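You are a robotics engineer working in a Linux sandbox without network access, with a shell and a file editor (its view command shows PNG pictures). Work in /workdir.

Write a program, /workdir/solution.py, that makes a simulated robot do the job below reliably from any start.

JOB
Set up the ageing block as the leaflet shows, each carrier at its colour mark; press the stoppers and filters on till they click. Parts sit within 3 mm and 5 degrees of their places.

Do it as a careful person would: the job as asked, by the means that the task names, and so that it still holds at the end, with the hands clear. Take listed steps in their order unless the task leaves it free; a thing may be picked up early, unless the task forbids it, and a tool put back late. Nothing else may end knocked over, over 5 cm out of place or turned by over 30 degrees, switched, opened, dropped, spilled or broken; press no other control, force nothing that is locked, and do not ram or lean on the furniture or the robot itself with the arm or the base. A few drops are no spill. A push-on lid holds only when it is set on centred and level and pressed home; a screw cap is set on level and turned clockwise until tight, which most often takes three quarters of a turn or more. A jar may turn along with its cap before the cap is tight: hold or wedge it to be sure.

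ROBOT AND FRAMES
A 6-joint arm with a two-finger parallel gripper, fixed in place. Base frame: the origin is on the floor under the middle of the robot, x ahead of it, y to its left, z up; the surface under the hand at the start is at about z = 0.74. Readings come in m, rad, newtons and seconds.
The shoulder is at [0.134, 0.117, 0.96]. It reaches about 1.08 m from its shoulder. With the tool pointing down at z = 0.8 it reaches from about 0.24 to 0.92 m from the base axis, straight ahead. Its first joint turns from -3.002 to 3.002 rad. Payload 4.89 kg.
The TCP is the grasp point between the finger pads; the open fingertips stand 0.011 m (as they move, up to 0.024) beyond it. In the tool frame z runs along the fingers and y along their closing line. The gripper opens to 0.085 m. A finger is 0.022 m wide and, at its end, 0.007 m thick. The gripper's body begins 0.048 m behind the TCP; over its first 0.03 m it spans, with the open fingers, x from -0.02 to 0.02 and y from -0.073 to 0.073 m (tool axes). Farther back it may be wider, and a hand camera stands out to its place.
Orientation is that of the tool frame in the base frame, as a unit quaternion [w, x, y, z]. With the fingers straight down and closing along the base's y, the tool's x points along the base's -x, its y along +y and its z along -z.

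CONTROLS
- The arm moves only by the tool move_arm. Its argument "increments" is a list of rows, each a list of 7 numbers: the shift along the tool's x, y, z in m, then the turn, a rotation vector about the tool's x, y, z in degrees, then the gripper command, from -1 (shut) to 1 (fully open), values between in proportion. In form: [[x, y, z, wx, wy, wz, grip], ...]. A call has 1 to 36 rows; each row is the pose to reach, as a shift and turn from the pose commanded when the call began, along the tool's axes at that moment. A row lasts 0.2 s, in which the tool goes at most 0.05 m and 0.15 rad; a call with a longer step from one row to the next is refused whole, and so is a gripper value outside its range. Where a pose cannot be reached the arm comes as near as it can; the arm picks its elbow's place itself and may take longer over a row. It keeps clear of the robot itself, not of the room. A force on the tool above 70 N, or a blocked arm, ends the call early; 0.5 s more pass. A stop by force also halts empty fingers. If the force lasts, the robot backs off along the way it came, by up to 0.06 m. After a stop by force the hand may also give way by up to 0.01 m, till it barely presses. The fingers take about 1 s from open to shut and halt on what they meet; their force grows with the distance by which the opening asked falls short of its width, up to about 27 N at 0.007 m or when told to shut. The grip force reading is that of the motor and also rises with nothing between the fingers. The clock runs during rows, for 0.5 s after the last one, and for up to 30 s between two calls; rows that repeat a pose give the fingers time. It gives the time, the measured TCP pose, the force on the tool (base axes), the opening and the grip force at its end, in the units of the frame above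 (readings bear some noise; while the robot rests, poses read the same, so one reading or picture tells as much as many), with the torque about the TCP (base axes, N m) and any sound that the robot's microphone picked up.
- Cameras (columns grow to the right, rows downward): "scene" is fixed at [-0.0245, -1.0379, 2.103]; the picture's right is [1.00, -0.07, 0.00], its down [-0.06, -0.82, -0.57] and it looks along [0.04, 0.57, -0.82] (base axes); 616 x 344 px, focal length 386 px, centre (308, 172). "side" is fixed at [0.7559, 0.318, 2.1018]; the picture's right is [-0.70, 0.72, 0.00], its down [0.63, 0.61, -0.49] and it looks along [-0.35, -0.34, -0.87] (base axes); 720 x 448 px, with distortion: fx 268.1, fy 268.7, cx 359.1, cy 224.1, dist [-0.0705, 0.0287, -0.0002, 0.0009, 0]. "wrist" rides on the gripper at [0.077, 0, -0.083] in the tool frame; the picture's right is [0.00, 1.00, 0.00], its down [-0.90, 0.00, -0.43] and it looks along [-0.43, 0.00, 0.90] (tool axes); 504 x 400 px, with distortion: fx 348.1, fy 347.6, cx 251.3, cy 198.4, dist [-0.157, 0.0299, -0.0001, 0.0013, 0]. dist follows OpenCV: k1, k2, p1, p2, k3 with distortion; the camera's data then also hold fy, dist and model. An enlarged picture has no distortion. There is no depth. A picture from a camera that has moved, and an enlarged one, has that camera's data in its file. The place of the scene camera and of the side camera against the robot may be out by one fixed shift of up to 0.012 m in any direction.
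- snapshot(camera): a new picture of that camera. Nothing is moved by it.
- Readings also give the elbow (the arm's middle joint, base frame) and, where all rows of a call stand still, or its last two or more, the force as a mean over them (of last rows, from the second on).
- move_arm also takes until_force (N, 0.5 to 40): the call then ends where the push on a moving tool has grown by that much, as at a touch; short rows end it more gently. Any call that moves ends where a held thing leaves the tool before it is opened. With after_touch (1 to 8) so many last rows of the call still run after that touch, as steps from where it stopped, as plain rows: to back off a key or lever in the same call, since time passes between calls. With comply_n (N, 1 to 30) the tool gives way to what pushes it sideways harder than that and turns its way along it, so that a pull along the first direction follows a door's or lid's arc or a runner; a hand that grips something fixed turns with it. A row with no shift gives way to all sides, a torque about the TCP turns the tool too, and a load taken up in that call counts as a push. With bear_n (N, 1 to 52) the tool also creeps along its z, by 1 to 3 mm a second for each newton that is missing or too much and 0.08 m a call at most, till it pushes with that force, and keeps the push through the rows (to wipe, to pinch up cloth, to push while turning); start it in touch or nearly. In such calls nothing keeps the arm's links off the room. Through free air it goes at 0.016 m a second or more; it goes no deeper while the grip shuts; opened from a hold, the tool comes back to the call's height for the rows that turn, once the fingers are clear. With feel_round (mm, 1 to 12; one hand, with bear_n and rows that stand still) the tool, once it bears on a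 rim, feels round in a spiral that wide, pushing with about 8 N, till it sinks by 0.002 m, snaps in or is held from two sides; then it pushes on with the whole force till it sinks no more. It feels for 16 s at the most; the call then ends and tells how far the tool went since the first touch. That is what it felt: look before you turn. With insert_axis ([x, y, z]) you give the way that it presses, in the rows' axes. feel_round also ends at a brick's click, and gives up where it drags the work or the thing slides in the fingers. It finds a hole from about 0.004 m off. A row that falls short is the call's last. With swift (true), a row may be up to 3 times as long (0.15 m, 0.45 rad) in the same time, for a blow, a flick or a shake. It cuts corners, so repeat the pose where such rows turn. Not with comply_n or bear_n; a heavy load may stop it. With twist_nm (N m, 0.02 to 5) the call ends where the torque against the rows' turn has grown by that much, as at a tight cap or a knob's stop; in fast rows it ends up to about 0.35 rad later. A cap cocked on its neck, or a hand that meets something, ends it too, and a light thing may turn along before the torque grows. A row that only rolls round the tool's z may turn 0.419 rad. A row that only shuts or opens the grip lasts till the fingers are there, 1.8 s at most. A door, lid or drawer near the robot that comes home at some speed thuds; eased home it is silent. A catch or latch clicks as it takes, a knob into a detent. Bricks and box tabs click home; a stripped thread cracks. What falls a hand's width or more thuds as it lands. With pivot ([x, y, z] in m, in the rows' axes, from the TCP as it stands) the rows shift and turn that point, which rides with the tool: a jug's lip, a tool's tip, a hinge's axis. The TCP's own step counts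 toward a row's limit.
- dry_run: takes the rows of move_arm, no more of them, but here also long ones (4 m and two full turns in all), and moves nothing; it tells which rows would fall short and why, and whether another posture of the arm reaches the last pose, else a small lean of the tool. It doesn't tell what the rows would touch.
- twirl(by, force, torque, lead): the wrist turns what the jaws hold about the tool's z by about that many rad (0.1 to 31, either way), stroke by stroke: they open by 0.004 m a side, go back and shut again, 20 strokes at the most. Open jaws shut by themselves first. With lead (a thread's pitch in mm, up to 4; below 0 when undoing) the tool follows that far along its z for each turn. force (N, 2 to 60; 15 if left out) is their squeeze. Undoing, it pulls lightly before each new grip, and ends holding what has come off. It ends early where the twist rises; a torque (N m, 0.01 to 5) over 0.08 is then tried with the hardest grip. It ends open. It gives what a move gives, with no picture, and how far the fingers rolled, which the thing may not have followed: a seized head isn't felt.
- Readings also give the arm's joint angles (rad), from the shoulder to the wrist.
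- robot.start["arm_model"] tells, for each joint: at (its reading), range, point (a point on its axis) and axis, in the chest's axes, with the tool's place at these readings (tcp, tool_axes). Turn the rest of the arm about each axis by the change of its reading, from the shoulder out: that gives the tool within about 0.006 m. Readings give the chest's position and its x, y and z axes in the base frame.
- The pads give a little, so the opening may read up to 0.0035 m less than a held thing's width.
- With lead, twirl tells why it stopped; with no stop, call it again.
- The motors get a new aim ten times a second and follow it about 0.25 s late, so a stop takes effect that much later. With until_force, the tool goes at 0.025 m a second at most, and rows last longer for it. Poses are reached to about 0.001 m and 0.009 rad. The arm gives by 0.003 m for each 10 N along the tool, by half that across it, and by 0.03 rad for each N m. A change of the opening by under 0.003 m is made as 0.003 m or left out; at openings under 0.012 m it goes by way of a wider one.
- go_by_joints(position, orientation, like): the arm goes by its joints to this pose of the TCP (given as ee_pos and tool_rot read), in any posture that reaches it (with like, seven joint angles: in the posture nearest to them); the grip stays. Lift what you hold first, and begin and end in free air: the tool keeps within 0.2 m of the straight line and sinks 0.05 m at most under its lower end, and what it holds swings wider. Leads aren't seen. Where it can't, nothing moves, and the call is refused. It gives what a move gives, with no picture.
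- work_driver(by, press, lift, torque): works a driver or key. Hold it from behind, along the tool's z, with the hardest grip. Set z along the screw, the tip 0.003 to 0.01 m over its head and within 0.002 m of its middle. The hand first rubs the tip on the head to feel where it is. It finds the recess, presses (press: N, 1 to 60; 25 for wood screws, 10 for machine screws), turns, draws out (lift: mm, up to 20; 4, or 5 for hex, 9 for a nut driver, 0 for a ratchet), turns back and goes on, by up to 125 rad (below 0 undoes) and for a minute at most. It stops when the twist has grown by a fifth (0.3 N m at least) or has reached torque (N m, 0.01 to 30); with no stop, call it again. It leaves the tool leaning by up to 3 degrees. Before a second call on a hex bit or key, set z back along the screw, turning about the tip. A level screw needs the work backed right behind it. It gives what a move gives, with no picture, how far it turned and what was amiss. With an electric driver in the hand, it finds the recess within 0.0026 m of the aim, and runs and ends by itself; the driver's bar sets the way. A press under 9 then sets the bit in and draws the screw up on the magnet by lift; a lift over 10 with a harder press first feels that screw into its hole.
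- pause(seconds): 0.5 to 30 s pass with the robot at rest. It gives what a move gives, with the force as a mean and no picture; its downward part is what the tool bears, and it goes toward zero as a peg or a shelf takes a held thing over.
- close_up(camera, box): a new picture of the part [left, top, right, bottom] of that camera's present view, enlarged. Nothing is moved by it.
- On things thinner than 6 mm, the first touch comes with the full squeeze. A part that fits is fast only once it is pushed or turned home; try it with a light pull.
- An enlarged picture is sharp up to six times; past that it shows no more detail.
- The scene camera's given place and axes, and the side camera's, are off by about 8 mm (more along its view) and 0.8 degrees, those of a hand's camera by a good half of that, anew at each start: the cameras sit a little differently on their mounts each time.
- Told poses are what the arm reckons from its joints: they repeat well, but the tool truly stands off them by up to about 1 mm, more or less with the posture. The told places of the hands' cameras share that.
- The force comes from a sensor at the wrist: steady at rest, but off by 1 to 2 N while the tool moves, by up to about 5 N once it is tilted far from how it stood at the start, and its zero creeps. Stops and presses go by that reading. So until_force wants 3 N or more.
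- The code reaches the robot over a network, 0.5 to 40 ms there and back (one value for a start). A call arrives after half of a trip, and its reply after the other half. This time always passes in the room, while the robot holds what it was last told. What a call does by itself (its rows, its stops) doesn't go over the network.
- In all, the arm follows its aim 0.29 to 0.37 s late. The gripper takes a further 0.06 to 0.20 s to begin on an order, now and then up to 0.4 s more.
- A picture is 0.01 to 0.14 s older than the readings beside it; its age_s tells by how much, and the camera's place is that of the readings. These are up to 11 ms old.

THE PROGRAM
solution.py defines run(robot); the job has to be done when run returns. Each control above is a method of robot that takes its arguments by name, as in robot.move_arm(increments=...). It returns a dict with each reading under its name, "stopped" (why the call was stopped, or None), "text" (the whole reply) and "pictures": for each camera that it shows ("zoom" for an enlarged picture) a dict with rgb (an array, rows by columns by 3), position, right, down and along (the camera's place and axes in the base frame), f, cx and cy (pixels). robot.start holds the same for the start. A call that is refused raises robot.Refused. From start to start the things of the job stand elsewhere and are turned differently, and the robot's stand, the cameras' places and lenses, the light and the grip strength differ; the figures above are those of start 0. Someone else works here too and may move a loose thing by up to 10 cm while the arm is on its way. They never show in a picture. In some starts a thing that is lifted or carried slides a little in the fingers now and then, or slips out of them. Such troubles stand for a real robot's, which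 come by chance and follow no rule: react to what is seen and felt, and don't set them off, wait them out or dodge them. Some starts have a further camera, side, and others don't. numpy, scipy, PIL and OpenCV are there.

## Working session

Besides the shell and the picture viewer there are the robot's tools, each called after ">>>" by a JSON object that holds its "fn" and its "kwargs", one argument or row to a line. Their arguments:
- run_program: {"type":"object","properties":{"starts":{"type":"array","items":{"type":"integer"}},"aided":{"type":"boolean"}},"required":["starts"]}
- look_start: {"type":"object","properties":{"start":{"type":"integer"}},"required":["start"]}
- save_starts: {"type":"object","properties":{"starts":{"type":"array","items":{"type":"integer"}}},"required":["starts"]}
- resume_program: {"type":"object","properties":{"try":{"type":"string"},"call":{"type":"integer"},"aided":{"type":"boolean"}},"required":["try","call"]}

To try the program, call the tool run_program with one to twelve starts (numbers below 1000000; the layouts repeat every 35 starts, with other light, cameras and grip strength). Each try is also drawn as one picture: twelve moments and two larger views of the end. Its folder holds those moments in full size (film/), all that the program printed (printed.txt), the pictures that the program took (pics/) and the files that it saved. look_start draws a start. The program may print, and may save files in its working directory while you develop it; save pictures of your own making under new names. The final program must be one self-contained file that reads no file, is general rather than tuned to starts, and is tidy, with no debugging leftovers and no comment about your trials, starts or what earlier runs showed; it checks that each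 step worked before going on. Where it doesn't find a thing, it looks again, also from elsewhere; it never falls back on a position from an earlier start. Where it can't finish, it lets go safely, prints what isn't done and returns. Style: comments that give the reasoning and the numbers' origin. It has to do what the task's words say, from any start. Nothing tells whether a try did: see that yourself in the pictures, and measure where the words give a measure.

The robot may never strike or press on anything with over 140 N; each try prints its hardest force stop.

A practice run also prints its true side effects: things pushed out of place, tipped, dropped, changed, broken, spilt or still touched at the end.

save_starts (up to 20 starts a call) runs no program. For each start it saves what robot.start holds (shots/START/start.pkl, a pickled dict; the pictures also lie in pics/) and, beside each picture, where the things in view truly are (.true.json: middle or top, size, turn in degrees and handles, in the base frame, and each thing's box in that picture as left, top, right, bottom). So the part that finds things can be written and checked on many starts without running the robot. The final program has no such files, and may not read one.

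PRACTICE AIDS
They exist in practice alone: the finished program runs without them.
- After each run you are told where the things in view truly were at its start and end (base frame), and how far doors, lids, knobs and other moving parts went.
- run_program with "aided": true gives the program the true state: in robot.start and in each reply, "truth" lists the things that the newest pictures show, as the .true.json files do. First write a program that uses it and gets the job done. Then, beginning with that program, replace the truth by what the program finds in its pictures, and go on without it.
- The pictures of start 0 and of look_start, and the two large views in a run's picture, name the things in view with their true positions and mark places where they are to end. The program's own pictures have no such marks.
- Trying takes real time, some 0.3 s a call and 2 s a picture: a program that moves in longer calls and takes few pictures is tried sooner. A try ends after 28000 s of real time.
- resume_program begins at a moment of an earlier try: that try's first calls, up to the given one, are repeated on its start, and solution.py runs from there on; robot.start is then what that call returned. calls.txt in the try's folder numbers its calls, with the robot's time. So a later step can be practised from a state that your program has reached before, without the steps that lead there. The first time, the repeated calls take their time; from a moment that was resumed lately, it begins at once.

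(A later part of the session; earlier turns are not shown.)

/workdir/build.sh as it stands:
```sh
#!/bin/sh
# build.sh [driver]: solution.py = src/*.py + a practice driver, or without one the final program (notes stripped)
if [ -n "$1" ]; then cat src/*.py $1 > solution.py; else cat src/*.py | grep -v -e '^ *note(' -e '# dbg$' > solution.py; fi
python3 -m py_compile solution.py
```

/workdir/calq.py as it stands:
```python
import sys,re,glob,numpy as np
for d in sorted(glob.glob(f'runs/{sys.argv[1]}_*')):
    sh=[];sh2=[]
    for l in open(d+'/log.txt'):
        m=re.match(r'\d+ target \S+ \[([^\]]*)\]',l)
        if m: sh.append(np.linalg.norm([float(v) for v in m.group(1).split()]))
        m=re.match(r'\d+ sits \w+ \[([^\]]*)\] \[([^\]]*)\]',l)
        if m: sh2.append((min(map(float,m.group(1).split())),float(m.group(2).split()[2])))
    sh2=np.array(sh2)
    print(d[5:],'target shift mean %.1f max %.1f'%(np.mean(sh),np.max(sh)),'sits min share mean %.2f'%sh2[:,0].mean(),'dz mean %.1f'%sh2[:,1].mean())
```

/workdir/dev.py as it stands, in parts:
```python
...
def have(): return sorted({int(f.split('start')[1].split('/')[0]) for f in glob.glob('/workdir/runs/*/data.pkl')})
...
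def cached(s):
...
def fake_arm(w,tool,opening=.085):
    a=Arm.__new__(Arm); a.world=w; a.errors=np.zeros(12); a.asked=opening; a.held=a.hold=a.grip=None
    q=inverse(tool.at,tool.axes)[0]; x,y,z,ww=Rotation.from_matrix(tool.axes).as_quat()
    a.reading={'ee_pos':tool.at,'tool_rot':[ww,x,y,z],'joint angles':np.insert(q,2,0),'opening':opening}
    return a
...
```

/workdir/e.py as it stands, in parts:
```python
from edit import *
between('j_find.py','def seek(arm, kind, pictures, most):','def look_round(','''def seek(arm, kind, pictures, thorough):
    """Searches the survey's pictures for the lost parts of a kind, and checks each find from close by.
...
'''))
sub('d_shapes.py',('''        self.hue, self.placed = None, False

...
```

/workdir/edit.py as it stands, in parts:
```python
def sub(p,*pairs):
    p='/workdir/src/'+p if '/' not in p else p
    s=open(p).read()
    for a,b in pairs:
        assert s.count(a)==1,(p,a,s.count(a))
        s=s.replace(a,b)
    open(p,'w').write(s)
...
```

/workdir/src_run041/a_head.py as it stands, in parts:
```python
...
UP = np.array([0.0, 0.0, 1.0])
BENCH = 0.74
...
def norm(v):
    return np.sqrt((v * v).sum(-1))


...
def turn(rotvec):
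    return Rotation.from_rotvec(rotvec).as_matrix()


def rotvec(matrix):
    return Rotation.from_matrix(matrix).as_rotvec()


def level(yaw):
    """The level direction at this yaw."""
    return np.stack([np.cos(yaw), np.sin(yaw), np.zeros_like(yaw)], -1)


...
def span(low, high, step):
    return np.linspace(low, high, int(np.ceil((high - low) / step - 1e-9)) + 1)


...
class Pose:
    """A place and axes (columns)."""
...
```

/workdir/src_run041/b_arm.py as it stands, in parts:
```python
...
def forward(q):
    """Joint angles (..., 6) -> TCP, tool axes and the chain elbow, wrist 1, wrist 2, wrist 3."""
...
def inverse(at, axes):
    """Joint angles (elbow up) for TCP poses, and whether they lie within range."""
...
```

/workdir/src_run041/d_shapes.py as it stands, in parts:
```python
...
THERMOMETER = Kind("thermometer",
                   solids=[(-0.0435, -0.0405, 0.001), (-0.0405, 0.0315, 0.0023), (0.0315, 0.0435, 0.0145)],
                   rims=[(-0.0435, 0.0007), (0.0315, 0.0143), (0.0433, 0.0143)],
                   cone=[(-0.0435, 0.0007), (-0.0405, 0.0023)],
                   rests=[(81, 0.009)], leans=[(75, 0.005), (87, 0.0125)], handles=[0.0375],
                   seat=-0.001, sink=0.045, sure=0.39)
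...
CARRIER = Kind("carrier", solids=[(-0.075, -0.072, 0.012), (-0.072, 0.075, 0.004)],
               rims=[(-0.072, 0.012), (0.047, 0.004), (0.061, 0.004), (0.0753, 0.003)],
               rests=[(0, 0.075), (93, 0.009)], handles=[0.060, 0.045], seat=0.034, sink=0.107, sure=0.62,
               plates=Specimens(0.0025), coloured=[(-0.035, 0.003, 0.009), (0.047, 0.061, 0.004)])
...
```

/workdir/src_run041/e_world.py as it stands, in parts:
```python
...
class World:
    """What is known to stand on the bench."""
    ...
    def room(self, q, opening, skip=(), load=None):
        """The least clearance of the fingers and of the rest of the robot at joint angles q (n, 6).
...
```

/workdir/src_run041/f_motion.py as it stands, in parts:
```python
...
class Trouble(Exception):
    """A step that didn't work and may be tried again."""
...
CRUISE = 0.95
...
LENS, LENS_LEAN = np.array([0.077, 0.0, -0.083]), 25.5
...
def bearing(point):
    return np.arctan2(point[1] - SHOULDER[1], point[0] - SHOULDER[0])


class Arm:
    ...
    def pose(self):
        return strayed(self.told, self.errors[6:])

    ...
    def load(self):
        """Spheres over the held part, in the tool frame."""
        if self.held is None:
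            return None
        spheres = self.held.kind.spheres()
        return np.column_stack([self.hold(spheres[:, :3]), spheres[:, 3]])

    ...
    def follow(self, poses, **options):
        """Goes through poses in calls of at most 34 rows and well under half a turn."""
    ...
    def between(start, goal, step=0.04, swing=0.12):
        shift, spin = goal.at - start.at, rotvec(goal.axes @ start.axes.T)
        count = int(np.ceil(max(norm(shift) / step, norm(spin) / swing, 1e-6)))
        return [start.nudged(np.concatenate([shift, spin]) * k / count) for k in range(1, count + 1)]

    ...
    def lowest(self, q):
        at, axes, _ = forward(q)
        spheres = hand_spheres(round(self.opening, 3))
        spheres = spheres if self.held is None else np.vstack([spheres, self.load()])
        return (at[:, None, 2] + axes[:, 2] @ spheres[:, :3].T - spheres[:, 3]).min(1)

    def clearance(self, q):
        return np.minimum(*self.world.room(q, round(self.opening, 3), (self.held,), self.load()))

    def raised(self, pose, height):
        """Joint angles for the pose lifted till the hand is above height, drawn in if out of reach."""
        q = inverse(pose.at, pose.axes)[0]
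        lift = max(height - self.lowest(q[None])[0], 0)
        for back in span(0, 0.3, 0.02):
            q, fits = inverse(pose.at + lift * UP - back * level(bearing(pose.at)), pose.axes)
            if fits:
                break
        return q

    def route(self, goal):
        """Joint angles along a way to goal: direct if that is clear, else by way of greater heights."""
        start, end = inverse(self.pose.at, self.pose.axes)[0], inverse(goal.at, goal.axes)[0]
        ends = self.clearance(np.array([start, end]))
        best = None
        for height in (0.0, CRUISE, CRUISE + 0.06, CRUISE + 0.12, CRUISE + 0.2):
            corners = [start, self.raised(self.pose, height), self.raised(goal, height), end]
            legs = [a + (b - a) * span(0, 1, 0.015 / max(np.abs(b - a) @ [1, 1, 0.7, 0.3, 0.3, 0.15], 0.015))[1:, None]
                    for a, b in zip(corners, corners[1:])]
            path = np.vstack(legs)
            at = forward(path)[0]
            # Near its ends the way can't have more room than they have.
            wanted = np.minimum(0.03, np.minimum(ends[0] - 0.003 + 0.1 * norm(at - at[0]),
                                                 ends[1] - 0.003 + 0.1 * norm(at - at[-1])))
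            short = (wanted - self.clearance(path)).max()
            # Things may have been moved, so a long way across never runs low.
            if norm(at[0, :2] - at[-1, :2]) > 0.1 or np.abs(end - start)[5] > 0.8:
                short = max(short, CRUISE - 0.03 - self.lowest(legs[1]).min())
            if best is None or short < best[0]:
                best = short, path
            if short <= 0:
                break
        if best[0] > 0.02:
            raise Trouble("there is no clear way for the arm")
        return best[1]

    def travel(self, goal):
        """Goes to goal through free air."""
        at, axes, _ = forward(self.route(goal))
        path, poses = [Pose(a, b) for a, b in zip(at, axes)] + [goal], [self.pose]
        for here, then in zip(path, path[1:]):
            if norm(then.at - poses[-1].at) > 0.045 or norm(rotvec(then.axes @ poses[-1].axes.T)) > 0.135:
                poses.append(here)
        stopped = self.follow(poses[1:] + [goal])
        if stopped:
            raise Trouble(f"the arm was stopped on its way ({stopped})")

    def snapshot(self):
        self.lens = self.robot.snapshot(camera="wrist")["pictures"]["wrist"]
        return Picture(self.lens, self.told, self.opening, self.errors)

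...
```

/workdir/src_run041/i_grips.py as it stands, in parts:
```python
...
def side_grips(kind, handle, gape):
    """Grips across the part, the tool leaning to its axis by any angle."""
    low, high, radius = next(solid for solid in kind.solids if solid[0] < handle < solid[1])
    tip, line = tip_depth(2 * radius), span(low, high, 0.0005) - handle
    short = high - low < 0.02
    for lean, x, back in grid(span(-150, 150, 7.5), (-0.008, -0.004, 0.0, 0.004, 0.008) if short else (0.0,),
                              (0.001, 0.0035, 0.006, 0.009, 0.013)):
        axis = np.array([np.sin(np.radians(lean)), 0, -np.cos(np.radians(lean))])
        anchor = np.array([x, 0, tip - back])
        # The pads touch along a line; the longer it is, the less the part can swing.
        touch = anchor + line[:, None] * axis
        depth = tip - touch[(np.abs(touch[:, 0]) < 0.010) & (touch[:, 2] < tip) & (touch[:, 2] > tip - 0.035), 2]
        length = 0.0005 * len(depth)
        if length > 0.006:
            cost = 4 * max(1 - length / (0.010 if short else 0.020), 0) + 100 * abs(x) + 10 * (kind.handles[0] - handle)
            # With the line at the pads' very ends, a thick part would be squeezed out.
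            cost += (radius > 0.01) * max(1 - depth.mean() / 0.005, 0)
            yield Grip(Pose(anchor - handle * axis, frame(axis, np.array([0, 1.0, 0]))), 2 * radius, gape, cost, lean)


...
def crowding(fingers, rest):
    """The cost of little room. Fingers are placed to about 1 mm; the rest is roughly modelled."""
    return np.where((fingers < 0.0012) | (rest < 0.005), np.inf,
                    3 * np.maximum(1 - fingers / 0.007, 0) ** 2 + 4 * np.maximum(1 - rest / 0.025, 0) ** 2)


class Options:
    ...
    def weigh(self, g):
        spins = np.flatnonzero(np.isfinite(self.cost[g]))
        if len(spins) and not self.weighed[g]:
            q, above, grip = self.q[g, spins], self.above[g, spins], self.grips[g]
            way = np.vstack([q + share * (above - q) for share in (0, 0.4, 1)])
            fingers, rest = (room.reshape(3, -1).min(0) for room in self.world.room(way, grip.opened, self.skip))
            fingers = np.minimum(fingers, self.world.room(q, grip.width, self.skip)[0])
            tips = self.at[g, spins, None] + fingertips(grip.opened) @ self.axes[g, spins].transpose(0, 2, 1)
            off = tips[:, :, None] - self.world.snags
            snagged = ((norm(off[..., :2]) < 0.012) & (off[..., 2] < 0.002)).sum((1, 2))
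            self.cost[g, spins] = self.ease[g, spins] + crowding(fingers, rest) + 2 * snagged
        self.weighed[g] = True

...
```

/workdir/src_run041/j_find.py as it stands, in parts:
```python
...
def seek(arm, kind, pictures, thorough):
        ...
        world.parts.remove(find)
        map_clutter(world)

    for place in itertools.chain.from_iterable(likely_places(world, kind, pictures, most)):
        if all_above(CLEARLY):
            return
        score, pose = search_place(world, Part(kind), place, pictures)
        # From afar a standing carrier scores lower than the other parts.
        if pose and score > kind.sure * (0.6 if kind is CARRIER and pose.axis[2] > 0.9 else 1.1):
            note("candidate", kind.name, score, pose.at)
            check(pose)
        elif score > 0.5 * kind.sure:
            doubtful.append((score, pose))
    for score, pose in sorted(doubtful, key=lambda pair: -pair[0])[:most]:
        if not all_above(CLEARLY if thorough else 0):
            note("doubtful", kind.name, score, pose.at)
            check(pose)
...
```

```bash
cd /workdir && python3 - <<'E'
from edit import *
sub('d_shapes.py',("handles=[0.060, 0.045], seat=0.034, sink=0.107, sure=0.62,","handles=[0.060, 0.045, 0.028], seat=0.034, sink=0.107, sure=0.7,"))
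sub('j_find.py',("(0.6 if kind is CARRIER and","(0.55 if kind is CARRIER and"))
sub('i_grips.py',
("""            # With the line at the pads' very ends, a thick part would be squeezed out.
            cost += (radius > 0.01) * max(1 - depth.mean() / 0.005, 0)
""","""            # With the line at the pads' very ends, a thick part would be squeezed out and a thin one missed.
            cost += max(1 - depth.mean() / 0.005 if radius > 0.01 else 3 - depth.mean() / 0.001, 0)
"""),
("""            fingers, rest = (room.reshape(3, -1).min(0) for room in self.world.room(way, grip.opened, self.skip))
            fingers = np.minimum(fingers, self.world.room(q, grip.width, self.skip)[0])
""","""            fingers, rest = (room.reshape(3, -1) for room in self.world.room(way, grip.opened, self.skip))
            # What is still near the raised fingers is tall, and the lightest touch would topple it.
            toppling = 4 * np.maximum(1 - fingers[-1] / 0.012, 0) ** 2
            fingers = np.minimum(fingers.min(0), self.world.room(q, grip.width, self.skip)[0])
"""),
("crowding(fingers, rest) + 2 * snagged","crowding(fingers, rest.min(0)) + toppling + 2 * snagged"))
between('f_motion.py',"    def route(self, goal):","    def snapshot(self):",'''    def route(self, goal):
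        """The legs (up, across, down) of a way to goal as joint angles, at the least height that is clear."""
        def through(*corners):
            steps = [max(np.abs(b - a) @ [1, 1, 0.7, 0.3, 0.3, 0.15], 0.015) for a, b in zip(corners, corners[1:])]
            return np.vstack([a + (b - a) * span(0, 1, 0.015 / step)[:, None]
                              for a, b, step in zip(corners, corners[1:], steps)])

        start, end = inverse(self.pose.at, self.pose.axes)[0], inverse(goal.at, goal.axes)[0]
        ends = self.clearance(np.array([start, end]))
        best = None
        for height in (BENCH, CRUISE, CRUISE + 0.06, CRUISE + 0.12, CRUISE + 0.2):
            # Turning the joints evenly bends the way, so the upright legs are pinned every 0.04 m.
            up, down = ([self.raised(pose, z) for z in span(BENCH, height, 0.04)] for pose in (self.pose, goal))
            legs = through(start, *up), through(up[-1], down[-1]), through(*down[::-1], end)
            path = np.vstack(legs)
            at = forward(path)[0]
            # Near its ends the way can't have more room than they have.
            wanted = np.minimum(0.03, np.minimum(ends[0] - 0.003 + 0.1 * norm(at - at[0]),
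                                                 ends[1] - 0.003 + 0.1 * norm(at - at[-1])))
            short = (wanted - self.clearance(path)).max()
            # Things may have been moved, so a long way across never runs low.
            if norm(at[0, :2] - at[-1, :2]) > 0.1 or np.abs(end - start)[5] > 0.8:
                short = max(short, CRUISE - 0.03 - self.lowest(legs[1]).min())
            if best is None or short < best[0]:
                best = short, legs
            if short <= 0:
                break
        if best[0] > 0.02:
            raise Trouble("there is no clear way for the arm")
        return [leg for leg in best[1] if np.ptp(leg, axis=0).max() > 0.01]

    def travel(self, goal):
        """Goes to goal through free air."""
        poses = [self.pose]
        for leg in self.route(goal):
            path = [Pose(at, axes) for at, axes in zip(*forward(leg)[:2])]
            # The arm follows 0.3 s late; a row at rest before each further leg keeps it from cutting the corner.
            poses += poses[1:][-1:]
            for here, then in zip(path, path[1:]):
                if norm(then.at - poses[-1].at) > 0.045 or norm(rotvec(then.axes @ poses[-1].axes.T)) > 0.135:
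                    poses.append(here)
            poses.append(path[-1])
        stopped = self.follow(poses[1:] + [goal])
        if stopped:
            raise Trouble(f"the arm was stopped on its way ({stopped})")

''')
E
cat edit.py; grep -n "def snapshot" -B3 -A3 src/f_motion.py; grep -n "route(" src/*.py
```

```text
def sub(p,*pairs):
    p='/workdir/src/'+p if '/' not in p else p
    s=open(p).read()
    for a,b in pairs:
        assert s.count(a)==1,(p,a,s.count(a))
        s=s.replace(a,b)
    open(p,'w').write(s)
def between(p,a,b,new):
    p='/workdir/src/'+p if '/' not in p else p
    s=open(p).read(); i=s.index(a); j=s.index(b,i) if b else len(s)
    open(p,'w').write(s[:i]+new+s[j:])
182-        if stopped:
183-            raise Trouble(f"the arm was stopped on its way ({stopped})")
184-
185:    def snapshot(self):
186-        self.lens = self.robot.snapshot(camera="wrist")["pictures"]["wrist"]
187-        return Picture(self.lens, self.told, self.opening, self.errors)
188-
src/f_motion.py:139:    def route(self, goal):
src/f_motion.py:173:        for leg in self.route(goal):
```

```bash
cd /workdir && python3 - <<'E'
from edit import *
between('f_motion.py',"    def raised(self, pose, height):","    def route(self, goal):",'''    def raised(self, pose, height):
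        """Joint angles for the pose lifted till the hand is above height, drawn in if out of reach."""
        q = inverse(pose.at, pose.axes)[0]
        lift = height - self.lowest(q[None])[0]
        ways, fits = inverse(pose.at + lift * UP - np.outer(span(0, 0.3, 0.01), level(bearing(pose.at))), pose.axes)
        return ways[fits.argmax()] if lift > 0 else q

''')
E
python3 - <<'E'
from dev import *
d='runs/041_start1059'
def toolof(n):
    j=json.load(open(glob.glob(f'{d}/pics/{n:03d}_*.json')[0]))
    cam=Pose(j['position'],np.column_stack([j['right'],j['down'],j['along']]))
    return cam*Pose(LENS,turn([0,-np.radians(LENS_LEAN),0])@turn(np.pi/2*UP)).inverse()
w,cloud=cached(9)
for p in w.parts:
    if p.kind is CARRIER and abs(p.pose.at[1]+.467)<.01: p.pose=Pose((.725,.01,.822),np.eye(3)); C=p
    if p.kind is THERMOMETER: p.pose=None
solo=World(); solo.parts=[C]
start,goal=toolof(240),toolof(245)
a=fake_arm(w,start,.043); t=time.time(); legs=a.route(goal); print(time.time()-t,[len(l) for l in legs])
for l in legs: print(np.ptp(forward(l)[0],axis=0), np.minimum(*solo.room(l,.043)).min())
# all travels of the run: row steps and counts
ns=sorted(int(os.path.basename(f)[:-10]) for f in glob.glob(d+'/pics/*_zoom.json'))
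tot=0;bad=0
for m,n in zip(ns,ns[1:]):
    try: s,g=toolof(m),toolof(n)
    except Exception: continue
    a=fake_arm(World(),s,.043); got=[]
    a.follow=lambda poses: got.extend(poses)
    a.travel(g); P=[s]+got; tot+=len(got)
    st=max(norm(x.at-y.at) for x,y in zip(P,P[1:])); sw=max(norm(rotvec(x.axes@y.axes.T)) for x,y in zip(P,P[1:]))
    if st>.046 or sw>.137: print(m,n,st,sw)
print(len(ns),tot)
E
(python3 plansim.py 2 9 19 25 14 > /tmp/ps1.txt & python3 plansim.py 2 30 7 5 21 > /tmp/ps2.txt; wait); cat /tmp/ps1.txt /tmp/ps2.txt
```

```text
0.031101465225219727 [33, 109, 64]
[0.0004 0.0001 0.1029] 0.025205253313854495
[0.0276 0.0183 0.0227] 0.032
[0.0004 0.0002 0.21  ] 0.003045141563821436
208 2615
9 0 []
9 1 ['move carr', 'move carr', 'move ther']
19 0 ['move carr']
19 1 ['move carr', 'move tube']
25 0 ['move carr', 'move ther', 'move stop']
25 1 ['move carr', 'move ther', 'move stop']
14 0 ['narrow tube', 'move tube']
14 1 ['narrow tube', 'move tube']
30 0 ['move ther', 'move tube']
30 1 ['move ther', 'move tube']
7 0 ['move tube', 'move tube']
7 1 ['move tube', 'move tube']
5 0 ['move ther', 'move filt']
5 1 ['move ther', 'move filt']
21 0 ['move filt', 'move filt']
21 1 ['move filt', 'move filt']
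```

```bash
cd /workdir && ./build.sh drv/log.py
```

```text
(no output)
```

>>> {"fn": "run_program", "kwargs": {
  "starts": [1078,1080,1082,1083,1084,1094,1104,1110]
}}

```text
start 1078: the program ran to its end; ended at 1064 s after 539 calls; force stops 0; side effects: none; picture: runs/045_start1078/film.png
truly, at the start (base frame, m): ageing block middle [0.857, -0.254, 0.768], turned -81.0 degrees; ageing tube middle [0.644, -0.182, 0.795], turned -7.0 degrees; specimen carrier middle [0.815, -0.517, 0.823], turned -90.0 degrees; ageing tube middle [0.721, -0.176, 0.795], turned 83.0 degrees; specimen carrier middle [0.815, -0.587, 0.823], turned -90.0 degrees; ageing tube middle [0.662, 0.056, 0.795], turned 51.0 degrees; specimen carrier middle [0.815, -0.447, 0.823], turned -90.0 degrees; dial thermometer middle [0.715, -0.441, 0.757], turned -126.0 degrees; bored stopper middle [0.639, -0.087, 0.754], turned -169.0 degrees; air filter middle [0.637, -0.592, 0.752], turned -49.0 degrees; bored stopper middle [0.679, -0.306, 0.754], turned 61.0 degrees; air filter middle [0.636, -0.516, 0.752], turned -104.0 degrees; bored stopper middle [0.907, -0.075, 0.754], turned 29.0 degrees; air filter middle [0.898, -0.636, 0.752], turned 50.0 degrees; brown kit box right lid wing middle [0.682, 0.277, 0.741], turned to 0.0 degrees (shut 90.0, open 0.0); brown kit box right back ear middle [0.672, 0.389, 0.741], turned to 0.0 degrees (shut 90.0, open 0.0)
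truly, at the end (base frame, m): ageing block middle [0.857, -0.254, 0.768], turned -81.0 degrees; ageing tube middle [0.854, -0.232, 0.807], turned -9.0 degrees; specimen carrier middle [0.846, -0.174, 0.831], turned -80.0 degrees; ageing tube middle [0.863, -0.293, 0.807], turned 77.0 degrees; specimen carrier middle [0.854, -0.232, 0.831], turned -82.0 degrees; ageing tube middle [0.845, -0.174, 0.807], turned 38.0 degrees; specimen carrier middle [0.862, -0.293, 0.831], turned -80.0 degrees; dial thermometer middle [0.871, -0.344, 0.796], turned 47.0 degrees; bored stopper middle [0.854, -0.232, 0.862], turned 174.0 degrees; air filter middle [0.854, -0.232, 0.906], turned -18.0 degrees; bored stopper middle [0.845, -0.174, 0.862], turned 81.0 degrees; air filter middle [0.846, -0.174, 0.906], turned -72.0 degrees; bored stopper middle [0.863, -0.293, 0.862], turned 14.0 degrees; air filter middle [0.862, -0.293, 0.906], turned 96.0 degrees; brown kit box right lid wing middle [0.682, 0.277, 0.741], turned to 0.0 degrees (shut 90.0, open 0.0); brown kit box right back ear middle [0.672, 0.389, 0.741], turned to 0.0 degrees (shut 90.0, open 0.0)
truly, parts that move: brown kit box right lid wing turns from 90 (shut) to 0 (open) degrees: 0 at the start, 0 to 0 on the way, 0 at the end; brown kit box right back ear turns from 90 (shut) to 0 (open) degrees: 0 at the start, 0 to 0 on the way, 0 at the end; brown kit box lid turns from 90 (shut) to 0 (open) degrees: 0 at the start, 0 to 0 on the way, 0 at the end; brown kit box lid flap turns from 90 (shut) to 0 (open) degrees: 0 at the start, 0 to 0 on the way, 0 at the end
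All is set up.

start 1080: the program ran to its end; ended at 1263 s after 616 calls; force stops 0; side effects: none; picture: runs/045_start1080/film.png
truly, at the start (base frame, m): ageing block middle [0.841, -0.15, 0.768], turned -85.0 degrees; ageing tube middle [0.664, 0.146, 0.795], turned -131.0 degrees; specimen carrier middle [0.815, -0.417, 0.823], turned -90.0 degrees; ageing tube middle [0.955, 0.078, 0.756], turned -87.0 degrees; specimen carrier middle [0.815, -0.487, 0.823], turned -90.0 degrees; ageing tube middle [0.741, 0.063, 0.803], turned 28.0 degrees; specimen carrier middle [0.815, -0.347, 0.823], turned -90.0 degrees; dial thermometer middle [0.705, -0.435, 0.755], turned 77.0 degrees; bored stopper middle [0.647, -0.041, 0.754], turned -170.0 degrees; air filter middle [0.657, -0.557, 0.752], turned -44.0 degrees; bored stopper middle [0.721, -0.184, 0.754], turned -110.0 degrees; air filter middle [0.83, -0.639, 0.752], turned -21.0 degrees; bored stopper middle [0.724, -0.277, 0.754], turned 165.0 degrees; air filter middle [0.771, -0.376, 0.76], turned 73.0 degrees; tube board middle [0.795, 0.119, 0.759], turned -90.0 degrees
truly, at the end (base frame, m): ageing block middle [0.841, -0.15, 0.768], turned -85.0 degrees; ageing tube middle [0.835, -0.068, 0.807], turned -144.0 degrees; specimen carrier middle [0.836, -0.068, 0.831], turned -85.0 degrees; ageing tube middle [0.845, -0.188, 0.807], turned -63.0 degrees; specimen carrier middle [0.84, -0.127, 0.831], turned -84.0 degrees; ageing tube middle [0.84, -0.127, 0.807], turned 16.0 degrees; specimen carrier middle [0.846, -0.188, 0.831], turned -84.0 degrees; dial thermometer middle [0.849, -0.24, 0.796], turned 62.0 degrees; bored stopper middle [0.835, -0.068, 0.862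], turned -166.0 degrees; air filter middle [0.836, -0.068, 0.906], turned -9.0 degrees; bored stopper middle [0.84, -0.127, 0.862], turned -95.0 degrees; air filter middle [0.846, -0.188, 0.906], turned 7.0 degrees; bored stopper middle [0.845, -0.188, 0.862], turned 177.0 degrees; air filter middle [0.84, -0.127, 0.906], turned 86.0 degrees; tube board middle [0.795, 0.119, 0.759], turned -90.0 degrees
truly, parts that move: brown kit box right lid wing turns from 90 (shut) to 0 (open) degrees: 0 at the start, 0 to 0 on the way, 0 at the end; brown kit box lid turns from 90 (shut) to 0 (open) degrees: 0 at the start, 0 to 0 on the way, 0 at the end; brown kit box lid flap turns from 90 (shut) to 0 (open) degrees: 0 at the start, 0 to 0 on the way, 0 at the end
stopper for bore 3: the stopper is no longer where it was
All is set up.

start 1082: the program ran to its end; ended at 1078 s after 541 calls; force stops 0; side effects: none; picture: runs/045_start1082/film.png
truly, at the start (base frame, m): ageing block middle [0.791, 0.019, 0.768], turned -175.0 degrees; ageing tube middle [0.793, 0.21, 0.795], turned -74.0 degrees; specimen carrier middle [0.815, -0.167, 0.823], turned -90.0 degrees; ageing tube middle [0.663, 0.348, 0.795], turned 142.0 degrees; specimen carrier middle [0.815, -0.237, 0.823], turned -90.0 degrees; ageing tube middle [0.699, 0.234, 0.795], turned 143.0 degrees; specimen carrier middle [0.815, -0.097, 0.823], turned -90.0 degrees; dial thermometer middle [0.956, -0.226, 0.749], turned -5.0 degrees; bored stopper middle [0.705, 0.177, 0.754], turned -86.0 degrees; air filter middle [0.865, -0.25, 0.752], turned 177.0 degrees; bored stopper middle [0.851, 0.178, 0.754], turned 79.0 degrees; air filter middle [1.018, -0.202, 0.752],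 turned 101.0 degrees; bored stopper middle [0.642, 0.167, 0.754], turned 38.0 degrees; air filter middle [0.642, -0.156, 0.752], turned -144.0 degrees; blue plug middle [0.706, -0.401, 0.746], turned 1.0 degrees; blue plug middle [0.742, -0.401, 0.746], turned 1.0 degrees
truly, at the end (base frame, m): ageing block middle [0.791, 0.019, 0.768], turned -175.0 degrees; ageing tube middle [0.813, 0.021, 0.807], turned -92.0 degrees; specimen carrier middle [0.874, 0.025, 0.831], turned 5.0 degrees; ageing tube middle [0.753, 0.015, 0.807], turned 109.0 degrees; specimen carrier middle [0.813, 0.021, 0.831], turned 7.0 degrees; ageing tube middle [0.873, 0.025, 0.807], turned 117.0 degrees; specimen carrier middle [0.752, 0.015, 0.831], turned 7.0 degrees; dial thermometer middle [0.702, 0.012, 0.795], turned -82.0 degrees; bored stopper middle [0.753, 0.015, 0.862], turned -96.0 degrees; air filter middle [0.813, 0.021, 0.906], turned -172.0 degrees; bored stopper middle [0.873, 0.025, 0.862], turned 58.0 degrees; air filter middle [0.752, 0.015, 0.906], turned 113.0 degrees; bored stopper middle [0.813, 0.021, 0.862], turned 27.0 degrees; air filter middle [0.874, 0.025, 0.906], turned -125.0 degrees; blue plug middle [0.706, -0.401, 0.746], turned 1.0 degrees; blue plug middle [0.742, -0.401, 0.746], turned 1.0 degrees
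truly, parts that move: brown kit box right lid wing turns from 90 (shut) to 0 (open) degrees: 0 at the start, 0 to 0 on the way, 0 at the end; brown kit box lid flap turns from 90 (shut) to 0 (open) degrees: 0 at the start, 0 to 0 on the way, 0 at the end; brown kit box lid turns from 90 (shut) to 0 (open) degrees: 0 at the start, 0 to 0 on the way, 0 at the end
All is set up.

start 1083: the program ran to its end; ended at 1190 s after 578 calls; force stops 0; side effects: none; picture: runs/045_start1083/film.png
truly, at the start (base frame, m): ageing block middle [0.321, 0.756, 0.768], turned -42.0 degrees; ageing tube middle [0.005, 0.76, 0.795], turned -64.0 degrees; specimen carrier middle [0.517, 0.542, 0.823], turned -50.0 degrees; ageing tube middle [0.192, 0.692, 0.795], turned -95.0 degrees; specimen carrier middle [0.562, 0.489, 0.823], turned -50.0 degrees; ageing tube middle [0.063, 0.837, 0.803], turned 136.0 degrees; specimen carrier middle [0.472, 0.596, 0.823], turned -50.0 degrees; dial thermometer middle [0.404, 0.369, 0.749], turned -157.0 degrees; bored stopper middle [-0.068, 0.835, 0.754], turned -152.0 degrees; air filter middle [0.692, 0.484, 0.752], turned 107.0 degrees; bored stopper middle [0.282, 0.547, 0.754], turned 81.0 degrees; air filter middle [0.434, 0.519, 0.76], turned -73.0 degrees; bored stopper middle [0.313, 0.611, 0.754], turned -106.0 degrees; air filter middle [0.39, 0.494, 0.76], turned 68.0 degrees
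truly, at the end (base frame, m): ageing block middle [0.321, 0.756, 0.768], turned -42.0 degrees; ageing tube middle [0.304, 0.773, 0.807], turned -87.0 degrees; specimen carrier middle [0.26, 0.811, 0.831], turned -43.0 degrees; ageing tube middle [0.26, 0.811, 0.807], turned -94.0 degrees; specimen carrier middle [0.305, 0.773, 0.831], turned -43.0 degrees; ageing tube middle [0.349, 0.732, 0.807], turned 107.0 degrees; specimen carrier middle [0.35, 0.732, 0.831], turned -44.0 degrees; dial thermometer middle [0.388, 0.695, 0.795], turned 134.0 degrees; bored stopper middle [0.26, 0.811, 0.862], turned -175.0 degrees; air filter middle [0.305, 0.773, 0.906], turned 140.0 degrees; bored stopper middle [0.304, 0.773, 0.862], turned 85.0 degrees; air filter middle [0.35, 0.732, 0.906], turned -56.0 degrees; bored stopper middle [0.349, 0.732, 0.862], turned -103.0 degrees; air filter middle [0.26, 0.811, 0.906], turned 93.0 degrees
truly, parts that move: brown kit box lid flap turns from 90 (shut) to 0 (open) degrees: 0 at the start, 0 to 0 on the way, 0 at the end
stopper for bore 2: the stopper is no longer where it was
All is set up.

start 1084: the program ran to its end; ended at 1225 s after 617 calls; force stops 0; side effects: none; picture: runs/045_start1084/film.png
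truly, at the start (base frame, m): ageing block middle [0.805, -0.148, 0.768], turned -99.0 degrees; ageing tube middle [0.593, 0.005, 0.795], turned 140.0 degrees; specimen carrier middle [0.749, -0.421, 0.823], turned -89.0 degrees; ageing tube middle [0.688, 0.127, 0.803], turned 129.0 degrees; specimen carrier middle [0.75, -0.491, 0.823], turned -89.0 degrees; ageing tube middle [0.641, -0.234, 0.795], turned -165.0 degrees; specimen carrier middle [0.748, -0.351, 0.823], turned -89.0 degrees; dial thermometer middle [0.634, -0.588, 0.752], turned -137.0 degrees; bored stopper middle [0.682, 0.048, 0.762], turned 7.0 degrees; air filter middle [0.577, -0.426, 0.751], turned 24.0 degrees; bored stopper middle [0.852, 0.072, 0.754], turned 46.0 degrees; air filter middle [0.833, -0.565, 0.752], turned -95.0 degrees; bored stopper middle [0.642, -0.155, 0.754], turned 11.0 degrees; air filter middle [0.843, -0.412, 0.752], turned -156.0 degrees
truly, at the end (base frame, m): ageing block middle [0.805, -0.148, 0.768], turned -99.0 degrees; ageing tube middle [0.809, -0.126, 0.807], turned 141.0 degrees; specimen carrier middle [0.819, -0.068, 0.831], turned -99.0 degrees; ageing tube middle [0.819, -0.068, 0.807], turned 113.0 degrees; specimen carrier middle [0.81, -0.127, 0.831], turned -99.0 degrees; ageing tube middle [0.799, -0.185, 0.807], turned -151.0 degrees; specimen carrier middle [0.799, -0.185, 0.831], turned -99.0 degrees; dial thermometer middle [0.79, -0.236, 0.796], turned -126.0 degrees; bored stopper middle [0.819, -0.068, 0.862], turned -1.0 degrees; air filter middle [0.81, -0.126, 0.906], turned 169.0 degrees; bored stopper middle [0.809, -0.126, 0.862], turned 29.0 degrees; air filter middle [0.799, -0.185, 0.906], turned -66.0 degrees; bored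 stopper middle [0.799, -0.185, 0.862], turned -83.0 degrees; air filter middle [0.819, -0.068, 0.906], turned -136.0 degrees
truly, parts that move: brown kit box lid turns from 90 (shut) to 0 (open) degrees: 0 at the start, 0 to 0 on the way, 0 at the end; brown kit box right lid wing turns from 90 (shut) to 0 (open) degrees: 0 at the start, 0 to 0 on the way, 0 at the end; brown kit box lid flap turns from 90 (shut) to 0 (open) degrees: 0 at the start, 0 to 0 on the way, 0 at the end
stopper for bore 1: the stopper is no longer where it was
All is set up.

start 1094: the program ran to its end; ended at 1206 s after 586 calls; force stops 0; side effects: none; picture: runs/045_start1094/film.png
truly, at the start (base frame, m): ageing block middle [0.824, -0.206, 0.768], turned -91.0 degrees; ageing tube middle [0.8, 0.148, 0.803], turned -86.0 degrees; specimen carrier middle [0.815, -0.467, 0.823], turned -90.0 degrees; ageing tube middle [0.686, 0.121, 0.803], turned 2.0 degrees; specimen carrier middle [0.815, -0.537, 0.823], turned -90.0 degrees; ageing tube middle [0.705, -0.145, 0.795], turned 107.0 degrees; specimen carrier middle [0.815, -0.397, 0.823], turned -90.0 degrees; dial thermometer middle [0.939, -0.597, 0.749], turned -65.0 degrees; bored stopper middle [0.945, -0.008, 0.754], turned -6.0 degrees; air filter middle [0.648, -0.444, 0.752], turned -14.0 degrees; bored stopper middle [0.889, 0.0, 0.754], turned -4.0 degrees; air filter middle [0.772, -0.414, 0.76], turned -30.0 degrees; bored stopper middle [0.683, -0.083, 0.754], turned 110.0 degrees; air filter middle [0.721, -0.534, 0.76], turned 8.0 degrees; brown kit box right lid wing middle [0.682, 0.327, 0.741], turned to 0.0 degrees (shut 90.0, open 0.0); brown kit box right back ear middle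 [0.672, 0.439, 0.741], turned to 0.0 degrees (shut 90.0, open 0.0)
truly, at the end (base frame, m): ageing block middle [0.824, -0.206, 0.768], turned -91.0 degrees; ageing tube middle [0.825, -0.125, 0.807], turned -110.0 degrees; specimen carrier middle [0.825, -0.125, 0.831], turned -91.0 degrees; ageing tube middle [0.825, -0.185, 0.807], turned -22.0 degrees; specimen carrier middle [0.825, -0.185, 0.831], turned -90.0 degrees; ageing tube middle [0.824, -0.245, 0.807], turned 98.0 degrees; specimen carrier middle [0.824, -0.244, 0.831], turned -90.0 degrees; dial thermometer middle [0.822, -0.296, 0.796], turned -60.0 degrees; bored stopper middle [0.824, -0.245, 0.862], turned -16.0 degrees; air filter middle [0.825, -0.125, 0.906], turned 16.0 degrees; bored stopper middle [0.825, -0.185, 0.862], turned -2.0 degrees; air filter middle [0.824, -0.244, 0.906], turned -24.0 degrees; bored stopper middle [0.825, -0.125, 0.862], turned 109.0 degrees; air filter middle [0.825, -0.185, 0.906], turned 30.0 degrees; brown kit box right lid wing middle [0.682, 0.327, 0.741], turned to 0.0 degrees (shut 90.0, open 0.0); brown kit box right back ear middle [0.672, 0.439, 0.741], turned to 0.0 degrees (shut 90.0, open 0.0)
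truly, parts that move: brown kit box right lid wing turns from 90 (shut) to 0 (open) degrees: 0 at the start, 0 to 0 on the way, 0 at the end; brown kit box right back ear turns from 90 (shut) to 0 (open) degrees: 0 at the start, 0 to 0 on the way, 0 at the end; brown kit box lid turns from 90 (shut) to 0 (open) degrees: 0 at the start, 0 to 0 on the way, 0 at the end; brown kit box lid flap turns from 90 (shut) to 0 (open) degrees: 0 at the start, 0 to 0 on the way, 0 at the end
All is set up.

start 1104: the program ran to its end; ended at 1282 s after 618 calls; force stops 0; side effects: none; picture: runs/045_start1104/film.png
truly, at the start (base frame, m): ageing block middle [0.863, -0.217, 0.768], turned -87.0 degrees; ageing tube middle [0.771, -0.049, 0.803], turned 169.0 degrees; specimen carrier middle [0.799, -0.482, 0.823], turned -87.0 degrees; ageing tube middle [0.627, 0.055, 0.755], turned -95.0 degrees; specimen carrier middle [0.802, -0.552, 0.823], turned -87.0 degrees; ageing tube middle [0.736, -0.326, 0.795], turned -150.0 degrees; specimen carrier middle [0.795, -0.412, 0.823], turned -87.0 degrees; dial thermometer middle [0.894, -0.669, 0.749], turned -139.0 degrees; bored stopper middle [0.645, 0.116, 0.754], turned -47.0 degrees; air filter middle [0.718, -0.485, 0.76], turned 172.0 degrees; bored stopper middle [0.644, -0.151, 0.754], turned 85.0 degrees; air filter middle [0.938, -0.568, 0.752], turned 134.0 degrees; bored stopper middle [0.661, -0.216, 0.754], turned 89.0 degrees; air filter middle [0.895, -0.46, 0.752], turned 175.0 degrees
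truly, at the end (base frame, m): ageing block middle [0.863, -0.217, 0.768], turned -87.0 degrees; ageing tube middle [0.86, -0.135, 0.807], turned 180.0 degrees; specimen carrier middle [0.86, -0.135, 0.831], turned -88.0 degrees; ageing tube middle [0.866, -0.255, 0.807], turned -155.0 degrees; specimen carrier middle [0.863, -0.196, 0.831], turned -87.0 degrees; ageing tube middle [0.863, -0.195, 0.807], turned -136.0 degrees; specimen carrier middle [0.865, -0.255, 0.831], turned -87.0 degrees; dial thermometer middle [0.868, -0.308, 0.796], turned 109.0 degrees; bored stopper middle [0.86, -0.135, 0.862], turned -67.0 degrees; air filter middle [0.86, -0.135, 0.906], turned -162.0 degrees; bored stopper middle [0.866, -0.255, 0.862], turned 86.0 degrees; air filter middle [0.865, -0.255, 0.906], turned 152.0 degrees; bored stopper middle [0.863, -0.195, 0.862], turned 93.0 degrees; air filter middle [0.863, -0.196, 0.906], turned -176.0 degrees
truly, parts that move: brown kit box right lid wing turns from 90 (shut) to 0 (open) degrees: 0 at the start, 0 to 0 on the way, 0 at the end; brown kit box lid turns from 90 (shut) to 0 (open) degrees: 0 at the start, 0 to 0 on the way, 0 at the end; brown kit box lid flap turns from 90 (shut) to 0 (open) degrees: 0 at the start, 0 to 0 on the way, 0 at the end
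tube for bore 1: the tube didn't come up (stopped in row 3: the held thing left the tool; the commanded pose is now the measured one)
All is set up.

start 1110: the program ran to its end; ended at 1347 s after 654 calls; force stops 0; side effects: none; picture: runs/045_start1110/film.png
truly, at the start (base frame, m): ageing block middle [0.823, -0.145, 0.768], turned -95.0 degrees; ageing tube middle [0.878, 0.063, 0.795], turned -18.0 degrees; specimen carrier middle [0.775, -0.405, 0.823], turned -93.0 degrees; ageing tube middle [0.695, 0.121, 0.803], turned 141.0 degrees; specimen carrier middle [0.771, -0.475, 0.823], turned -93.0 degrees; ageing tube middle [0.679, -0.054, 0.795], turned -91.0 degrees; specimen carrier middle [0.78, -0.335, 0.823], turned -93.0 degrees; dial thermometer middle [0.953, -0.536, 0.749], turned 156.0 degrees; bored stopper middle [0.875, 0.143, 0.756], turned 127.0 degrees; air filter middle [0.731, -0.411, 0.76], turned 61.0 degrees; bored stopper middle [0.642, 0.03, 0.754], turned -27.0 degrees; air filter middle [0.931, -0.437, 0.752], turned -147.0 degrees; bored stopper middle [0.658, -0.159, 0.754], turned 70.0 degrees; air filter middle [0.894, -0.325, 0.752], turned -150.0 degrees
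truly, at the end (base frame, m): ageing block middle [0.823, -0.145, 0.768], turned -95.0 degrees; ageing tube middle [0.825, -0.123, 0.807], turned -35.0 degrees; specimen carrier middle [0.831, -0.064, 0.831], turned -95.0 degrees; ageing tube middle [0.83, -0.063, 0.807], turned 126.0 degrees; specimen carrier middle [0.825, -0.123, 0.831], turned -95.0 degrees; ageing tube middle [0.82, -0.183, 0.807], turned -96.0 degrees; specimen carrier middle [0.819, -0.183, 0.831], turned -95.0 degrees; dial thermometer middle [0.815, -0.234, 0.795], turned 118.0 degrees; bored stopper middle [0.82, -0.183, 0.862], turned 107.0 degrees; air filter middle [0.82, -0.183, 0.906], turned 76.0 degrees; bored stopper middle [0.825, -0.123, 0.862], turned -41.0 degrees; air filter middle [0.825, -0.123, 0.906], turned -129.0 degrees; bored stopper middle [0.83, -0.063, 0.862], turned 92.0 degrees; air filter middle [0.831, -0.064, 0.906], turned -140.0 degrees
truly, parts that move: brown kit box right lid wing turns from 90 (shut) to 0 (open) degrees: 0 at the start, 0 to 0 on the way, 0 at the end; brown kit box lid turns from 90 (shut) to 0 (open) degrees: 0 at the start, 0 to 0 on the way, 0 at the end; brown kit box lid flap turns from 90 (shut) to 0 (open) degrees: 0 at the start, 0 to 0 on the way, 0 at the end
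filter for bore 1: the fingers didn't get hold of the filter
All is set up.
```

```bash
cd /workdir && cp -r src src_run045 && python3 summ.py 045 | grep -v doubtful | cut -c1-140; python3 calq.py 045
```

```text
== runs/045_start1078
  300 held thermometer 0.9259 [0.414 1.499 0.688] [-0.013 -0.133 0.006] first 0.9259 other 0.9259 [n003] 
  464 held tube 0.6536 [ 0.737 0.716 11.702] [-0.508 0.206 0.089] first 0.4216 other 0.6536 [n018] 
  467 held tube 0.8037 [-0.75 -0.1 4.513] [-0.183 -0.634 -0.096] first 0.6803 other 0.8037 [n019] 
  525 held carrier 0.9042 [-0.041 0.157 -0.265] [-0.787 0.18 -5.213] first 0.9042 other 0.9049 [n024] 
  twists 0.9 0.9 1.1 1.0 -7.7 -0.3 1.2 0.9 -0.2 1.0 real 822 MB [332.0]
== runs/045_start1080
  314 plan thermometer 6.598 False 4.254 5.118 1.5 
  346 set down thermometer [-0.024 0.216 0.807] stopped in row 6: the force on the tool changed by as much as was asked; the commanded pose 
  388 held thermometer 0.9105 [-1.008 1.531 -1.283] [-0.171 0.205 0.149] first 0.9105 other 0.895 [n005] 
  412 sits thermometer [0.788 0.89 ] [-0.359 -1.791 -0.243] 3.192 [n007] 
  532 plan tube 8.73 False 7.909 23.6 7.5 
  563 set down tube [0.859 0.528 1.68 ] stopped in row 5: the force on the tool changed by as much as was asked; the commanded pose now lies
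  774 held carrier 0.8535 [ 0.591 0.594 -1.568] [-0.222 0.418 0.121] first 0.8535 other 0.8535 [n039] 
  955 hover stopper [0.082] 0.0001454 True [n057] 
  955 TROUBLE the stopper is no longer where it was 
  971 inspect stopper 0.02888 [ 0.726 -0.265 0.755] 70.28 0.01987 
  twists 0.2 0.4 0.3 0.3 0.8 0.5 0.2 0.5 1.1 real 1081 MB [341.0]
== runs/045_start1082
  298 plan thermometer 5.762 True 2.392 30.76 52.5 
  537 held carrier 0.8744 [ 0.311 -1.786 -2.039] [-0.203 0.187 -1.94 ] first 0.8744 other 0.8094 [n023] 
  599 held carrier 0.8709 [ 0.055 -1.589 -0.239] [-0.271 0.165 -0.882] first 0.8709 other 0.8711 [n029] 
  661 held carrier 0.8736 [-0.289 -1.801 1.264] [-0.206 0.074 -0.973] first 0.8736 other 0.8737 [n035] 
  twists 1.9 2.1 2.1 -7.8 0.3 1.9 2.0 0.1 1.8 2.4 real 853 MB [331.0]
== runs/045_start1083
  805 hover stopper [0.072] 0.0003313 True [n046] 
  805 TROUBLE the stopper is no longer where it was 
  820 inspect stopper 0.02987 [0.273 0.547 0.758] 68.88 0.01863 
  1124 sits filter [0.904 0.883] [0.037 2.25 0.587] 0.3275 [n071] 
  twists 0.1 -0.7 -0.6 -0.3 -0.6 -1.1 -0.3 -0.7 -1.2 real 1010 MB [342.0]
== runs/045_start1084
  284 plan thermometer 6.35 False 4.254 8.022 1.5 
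  294 nudge [-0. -0. 0.007] 
  313 set down thermometer [0.463 0.147 4.28 ] stopped in row 3: the force on the tool changed by as much as was asked; the commanded pose n
  345 taken thermometer 0.9177 [1.812 0.043 1.925] [-0.174 0.104 -0.252] [0.031 0. ] [n004] 
  381 sits thermometer [0.953 0.933] [-1.977 0.325 0.205] 3.344 [n007] 
  626 held carrier 0.8143 [ 0.17 -0.282 -2.254] [0.269 0.252 0.228] first 0.8143 other 0.8058 [n031] 
  684 held carrier 0.8298 [ 0.175 -0.407 -2.278] [0.082 0.316 0.004] first 0.8298 other 0.8198 [n037] 
  702 push 10 3.024 [0.2 0.1 0.3] 0.0076 False 
  737 hover stopper [0.052] 0.0003102 True [n041] 
  737 TROUBLE the stopper is no longer where it was 
  751 inspect stopper 0.02347 [ 0.642 -0.16 0.755] 69.37 0.01873 
  960 held stopper 0.884 [-0.485 -1.419 -1.674] [ 0.017 0.614 -0.021] first 0.884 other 0.8836 [n058] 
  970 held stopper 0.8436 [ 1.268 -0.243 -1.946] [ 0.002 0.496 -0.002] first 0.822 other 0.8436 [n060] 
  1090 held filter 0.9245 [ 0.295 -2.582 0.262] [-0.06 0.839 0.1 ] first 0.9245 other 0.9393 [n071] 
  1124 plan filter 7.196 False 7.591 14.3 31 
  1152 set down filter [-0.603 0.623 0.917] stopped in row 5: the force on the tool changed by as much as was asked; the commanded pose now 
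  1194 held filter 0.955 [ 0.634 -1.333 0.887] [-0.094 1.344 0.273] first 0.955 other 0.9557 [n079] 
  twists 0.4 0.6 -0.1 0.3 0.5 0.0 0.5 0.7 0.2 real 956 MB [367.0]
== runs/045_start1094
  332 set down carrier [ 0.257 -0.186 1.146] stopped in row 6: the force on the tool changed by as much as was asked; the commanded pose now
  377 set down carrier [0.274 0.281 1.455] stopped in row 6: the force on the tool changed by as much as was asked; the commanded pose now l
  422 set down carrier [0.243 0.457 1.404] stopped in row 6: the force on the tool changed by as much as was asked; the commanded pose now l
  441 plan thermometer 8.566 True 4.025 35.01 60 
  796 held carrier 0.9229 [-0.078 -0.251 1.713] [-0.18 0.101 0.18 ] first 0.9229 other 0.9135 [n041] 
  twists 0.3 0.7 0.0 0.2 1.0 0.2 -0.0 1.1 0.1 real 1023 MB [332.0]
== runs/045_start1104
  341 set down carrier [ 0.315 -0.343 4.817] stopped in row 2: the force on the tool changed by as much as was asked; the commanded pose now
  360 plan thermometer 8.665 True 3.507 36.17 45 
  386 held thermometer 0.8766 [-0.099 1.41 1.553] [ 0.079 -1.895 0.01 ] first 0.8766 other 0.8867 [n005] 
  433 TROUBLE the tube didn't come up (stopped in row 3: the held thing left the tool) 
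  656 set down tube [-0.064 -0.192 -0.505] stopped in row 6: the force on the tool changed by as much as was asked; the commanded pose now l
  759 held carrier 0.8746 [ 0.171 -0.389 -1.449] [0.211 0.21 0.108] first 0.8746 other 0.8676 [n029] 
  880 held carrier 0.8877 [-0.276 -0.335 1.662] [ 0.054 -0.092 -4.988] first 0.8877 other 0.903 [n041] 
  twists -0.2 0.7 0.5 -0.6 0.5 0.5 -0.9 0.7 0.6 real 1076 MB [342.0]
== runs/045_start1110
  221 inspect stopper 0.6482 [0.874 0.142 0.756] 70.57 0.001117 
  229 inspect stopper 0.565 [0.874 0.142 0.755] 70.35 0.0003981 
  342 set down carrier [ 0.25 -0.259 -0.279] stopped in row 7: the force on the tool changed by as much as was asked; the commanded pose now
  363 plan thermometer 8.287 False inf 38.42 17.44 
  391 set down thermometer [-0.218 -0.201 1.685] stopped in row 5: the force on the tool changed by as much as was asked; the commanded pose
  441 held thermometer 0.8651 [ 0.358 -3.297 1.922] [ 0.073 -0.566 -0.01 ] first 0.8651 other 0.8675 [n007] 
  465 sits thermometer [0.877 0.961] [-0.839 -0.724 -0.416] 2.818 [n009] 
  658 held carrier 0.854 [ 0.118 0.143 -1.635] [ 0.104 -0.069 -0.165] first 0.854 other 0.8647 [n027] 
  738 push 10 3.985 [ 0.7 -0.3 2.4] 0.0076 False 
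  960 inspect stopper 0.7315 [0.874 0.142 0.756] 70.93 0.0003005 
  960 plan stopper 6.143 False 5.463 19.07 20 
  975 taken stopper 0.384 [ 0.152 -0.343 -0.055] [-0.063 -0.005 -0.074] [0.004 0.007] [n058] 
  990 set down stopper [ 0.496 -0.363 -1.313] stopped in row 8: the force on the tool changed by as much as was asked; the commanded pose no
  1098 TROUBLE the fingers didn't get hold of the filter 
  1227 inspect filter 0.02313 [ 0.728 -0.403 0.759] 89.5 0.02104 
  twists -0.0 0.4 0.1 0.1 0.3 0.2 0.2 0.6 0.3 real 992 MB [344.0]
045_start1078 target shift mean 0.4 max 0.9 sits min share mean 0.85 dz mean 0.3
045_start1080 target shift mean 0.3 max 0.6 sits min share mean 0.78 dz mean -0.2
045_start1082 target shift mean 0.4 max 0.7 sits min share mean 0.83 dz mean 0.0
045_start1083 target shift mean 0.3 max 0.6 sits min share mean 0.73 dz mean 0.5
045_start1084 target shift mean 0.4 max 1.0 sits min share mean 0.80 dz mean 0.5
045_start1094 target shift mean 0.5 max 1.2 sits min share mean 0.80 dz mean 0.1
045_start1104 target shift mean 0.4 max 0.7 sits min share mean 0.79 dz mean -0.2
045_start1110 target shift mean 0.4 max 0.9 sits min share mean 0.78 dz mean -0.1
```

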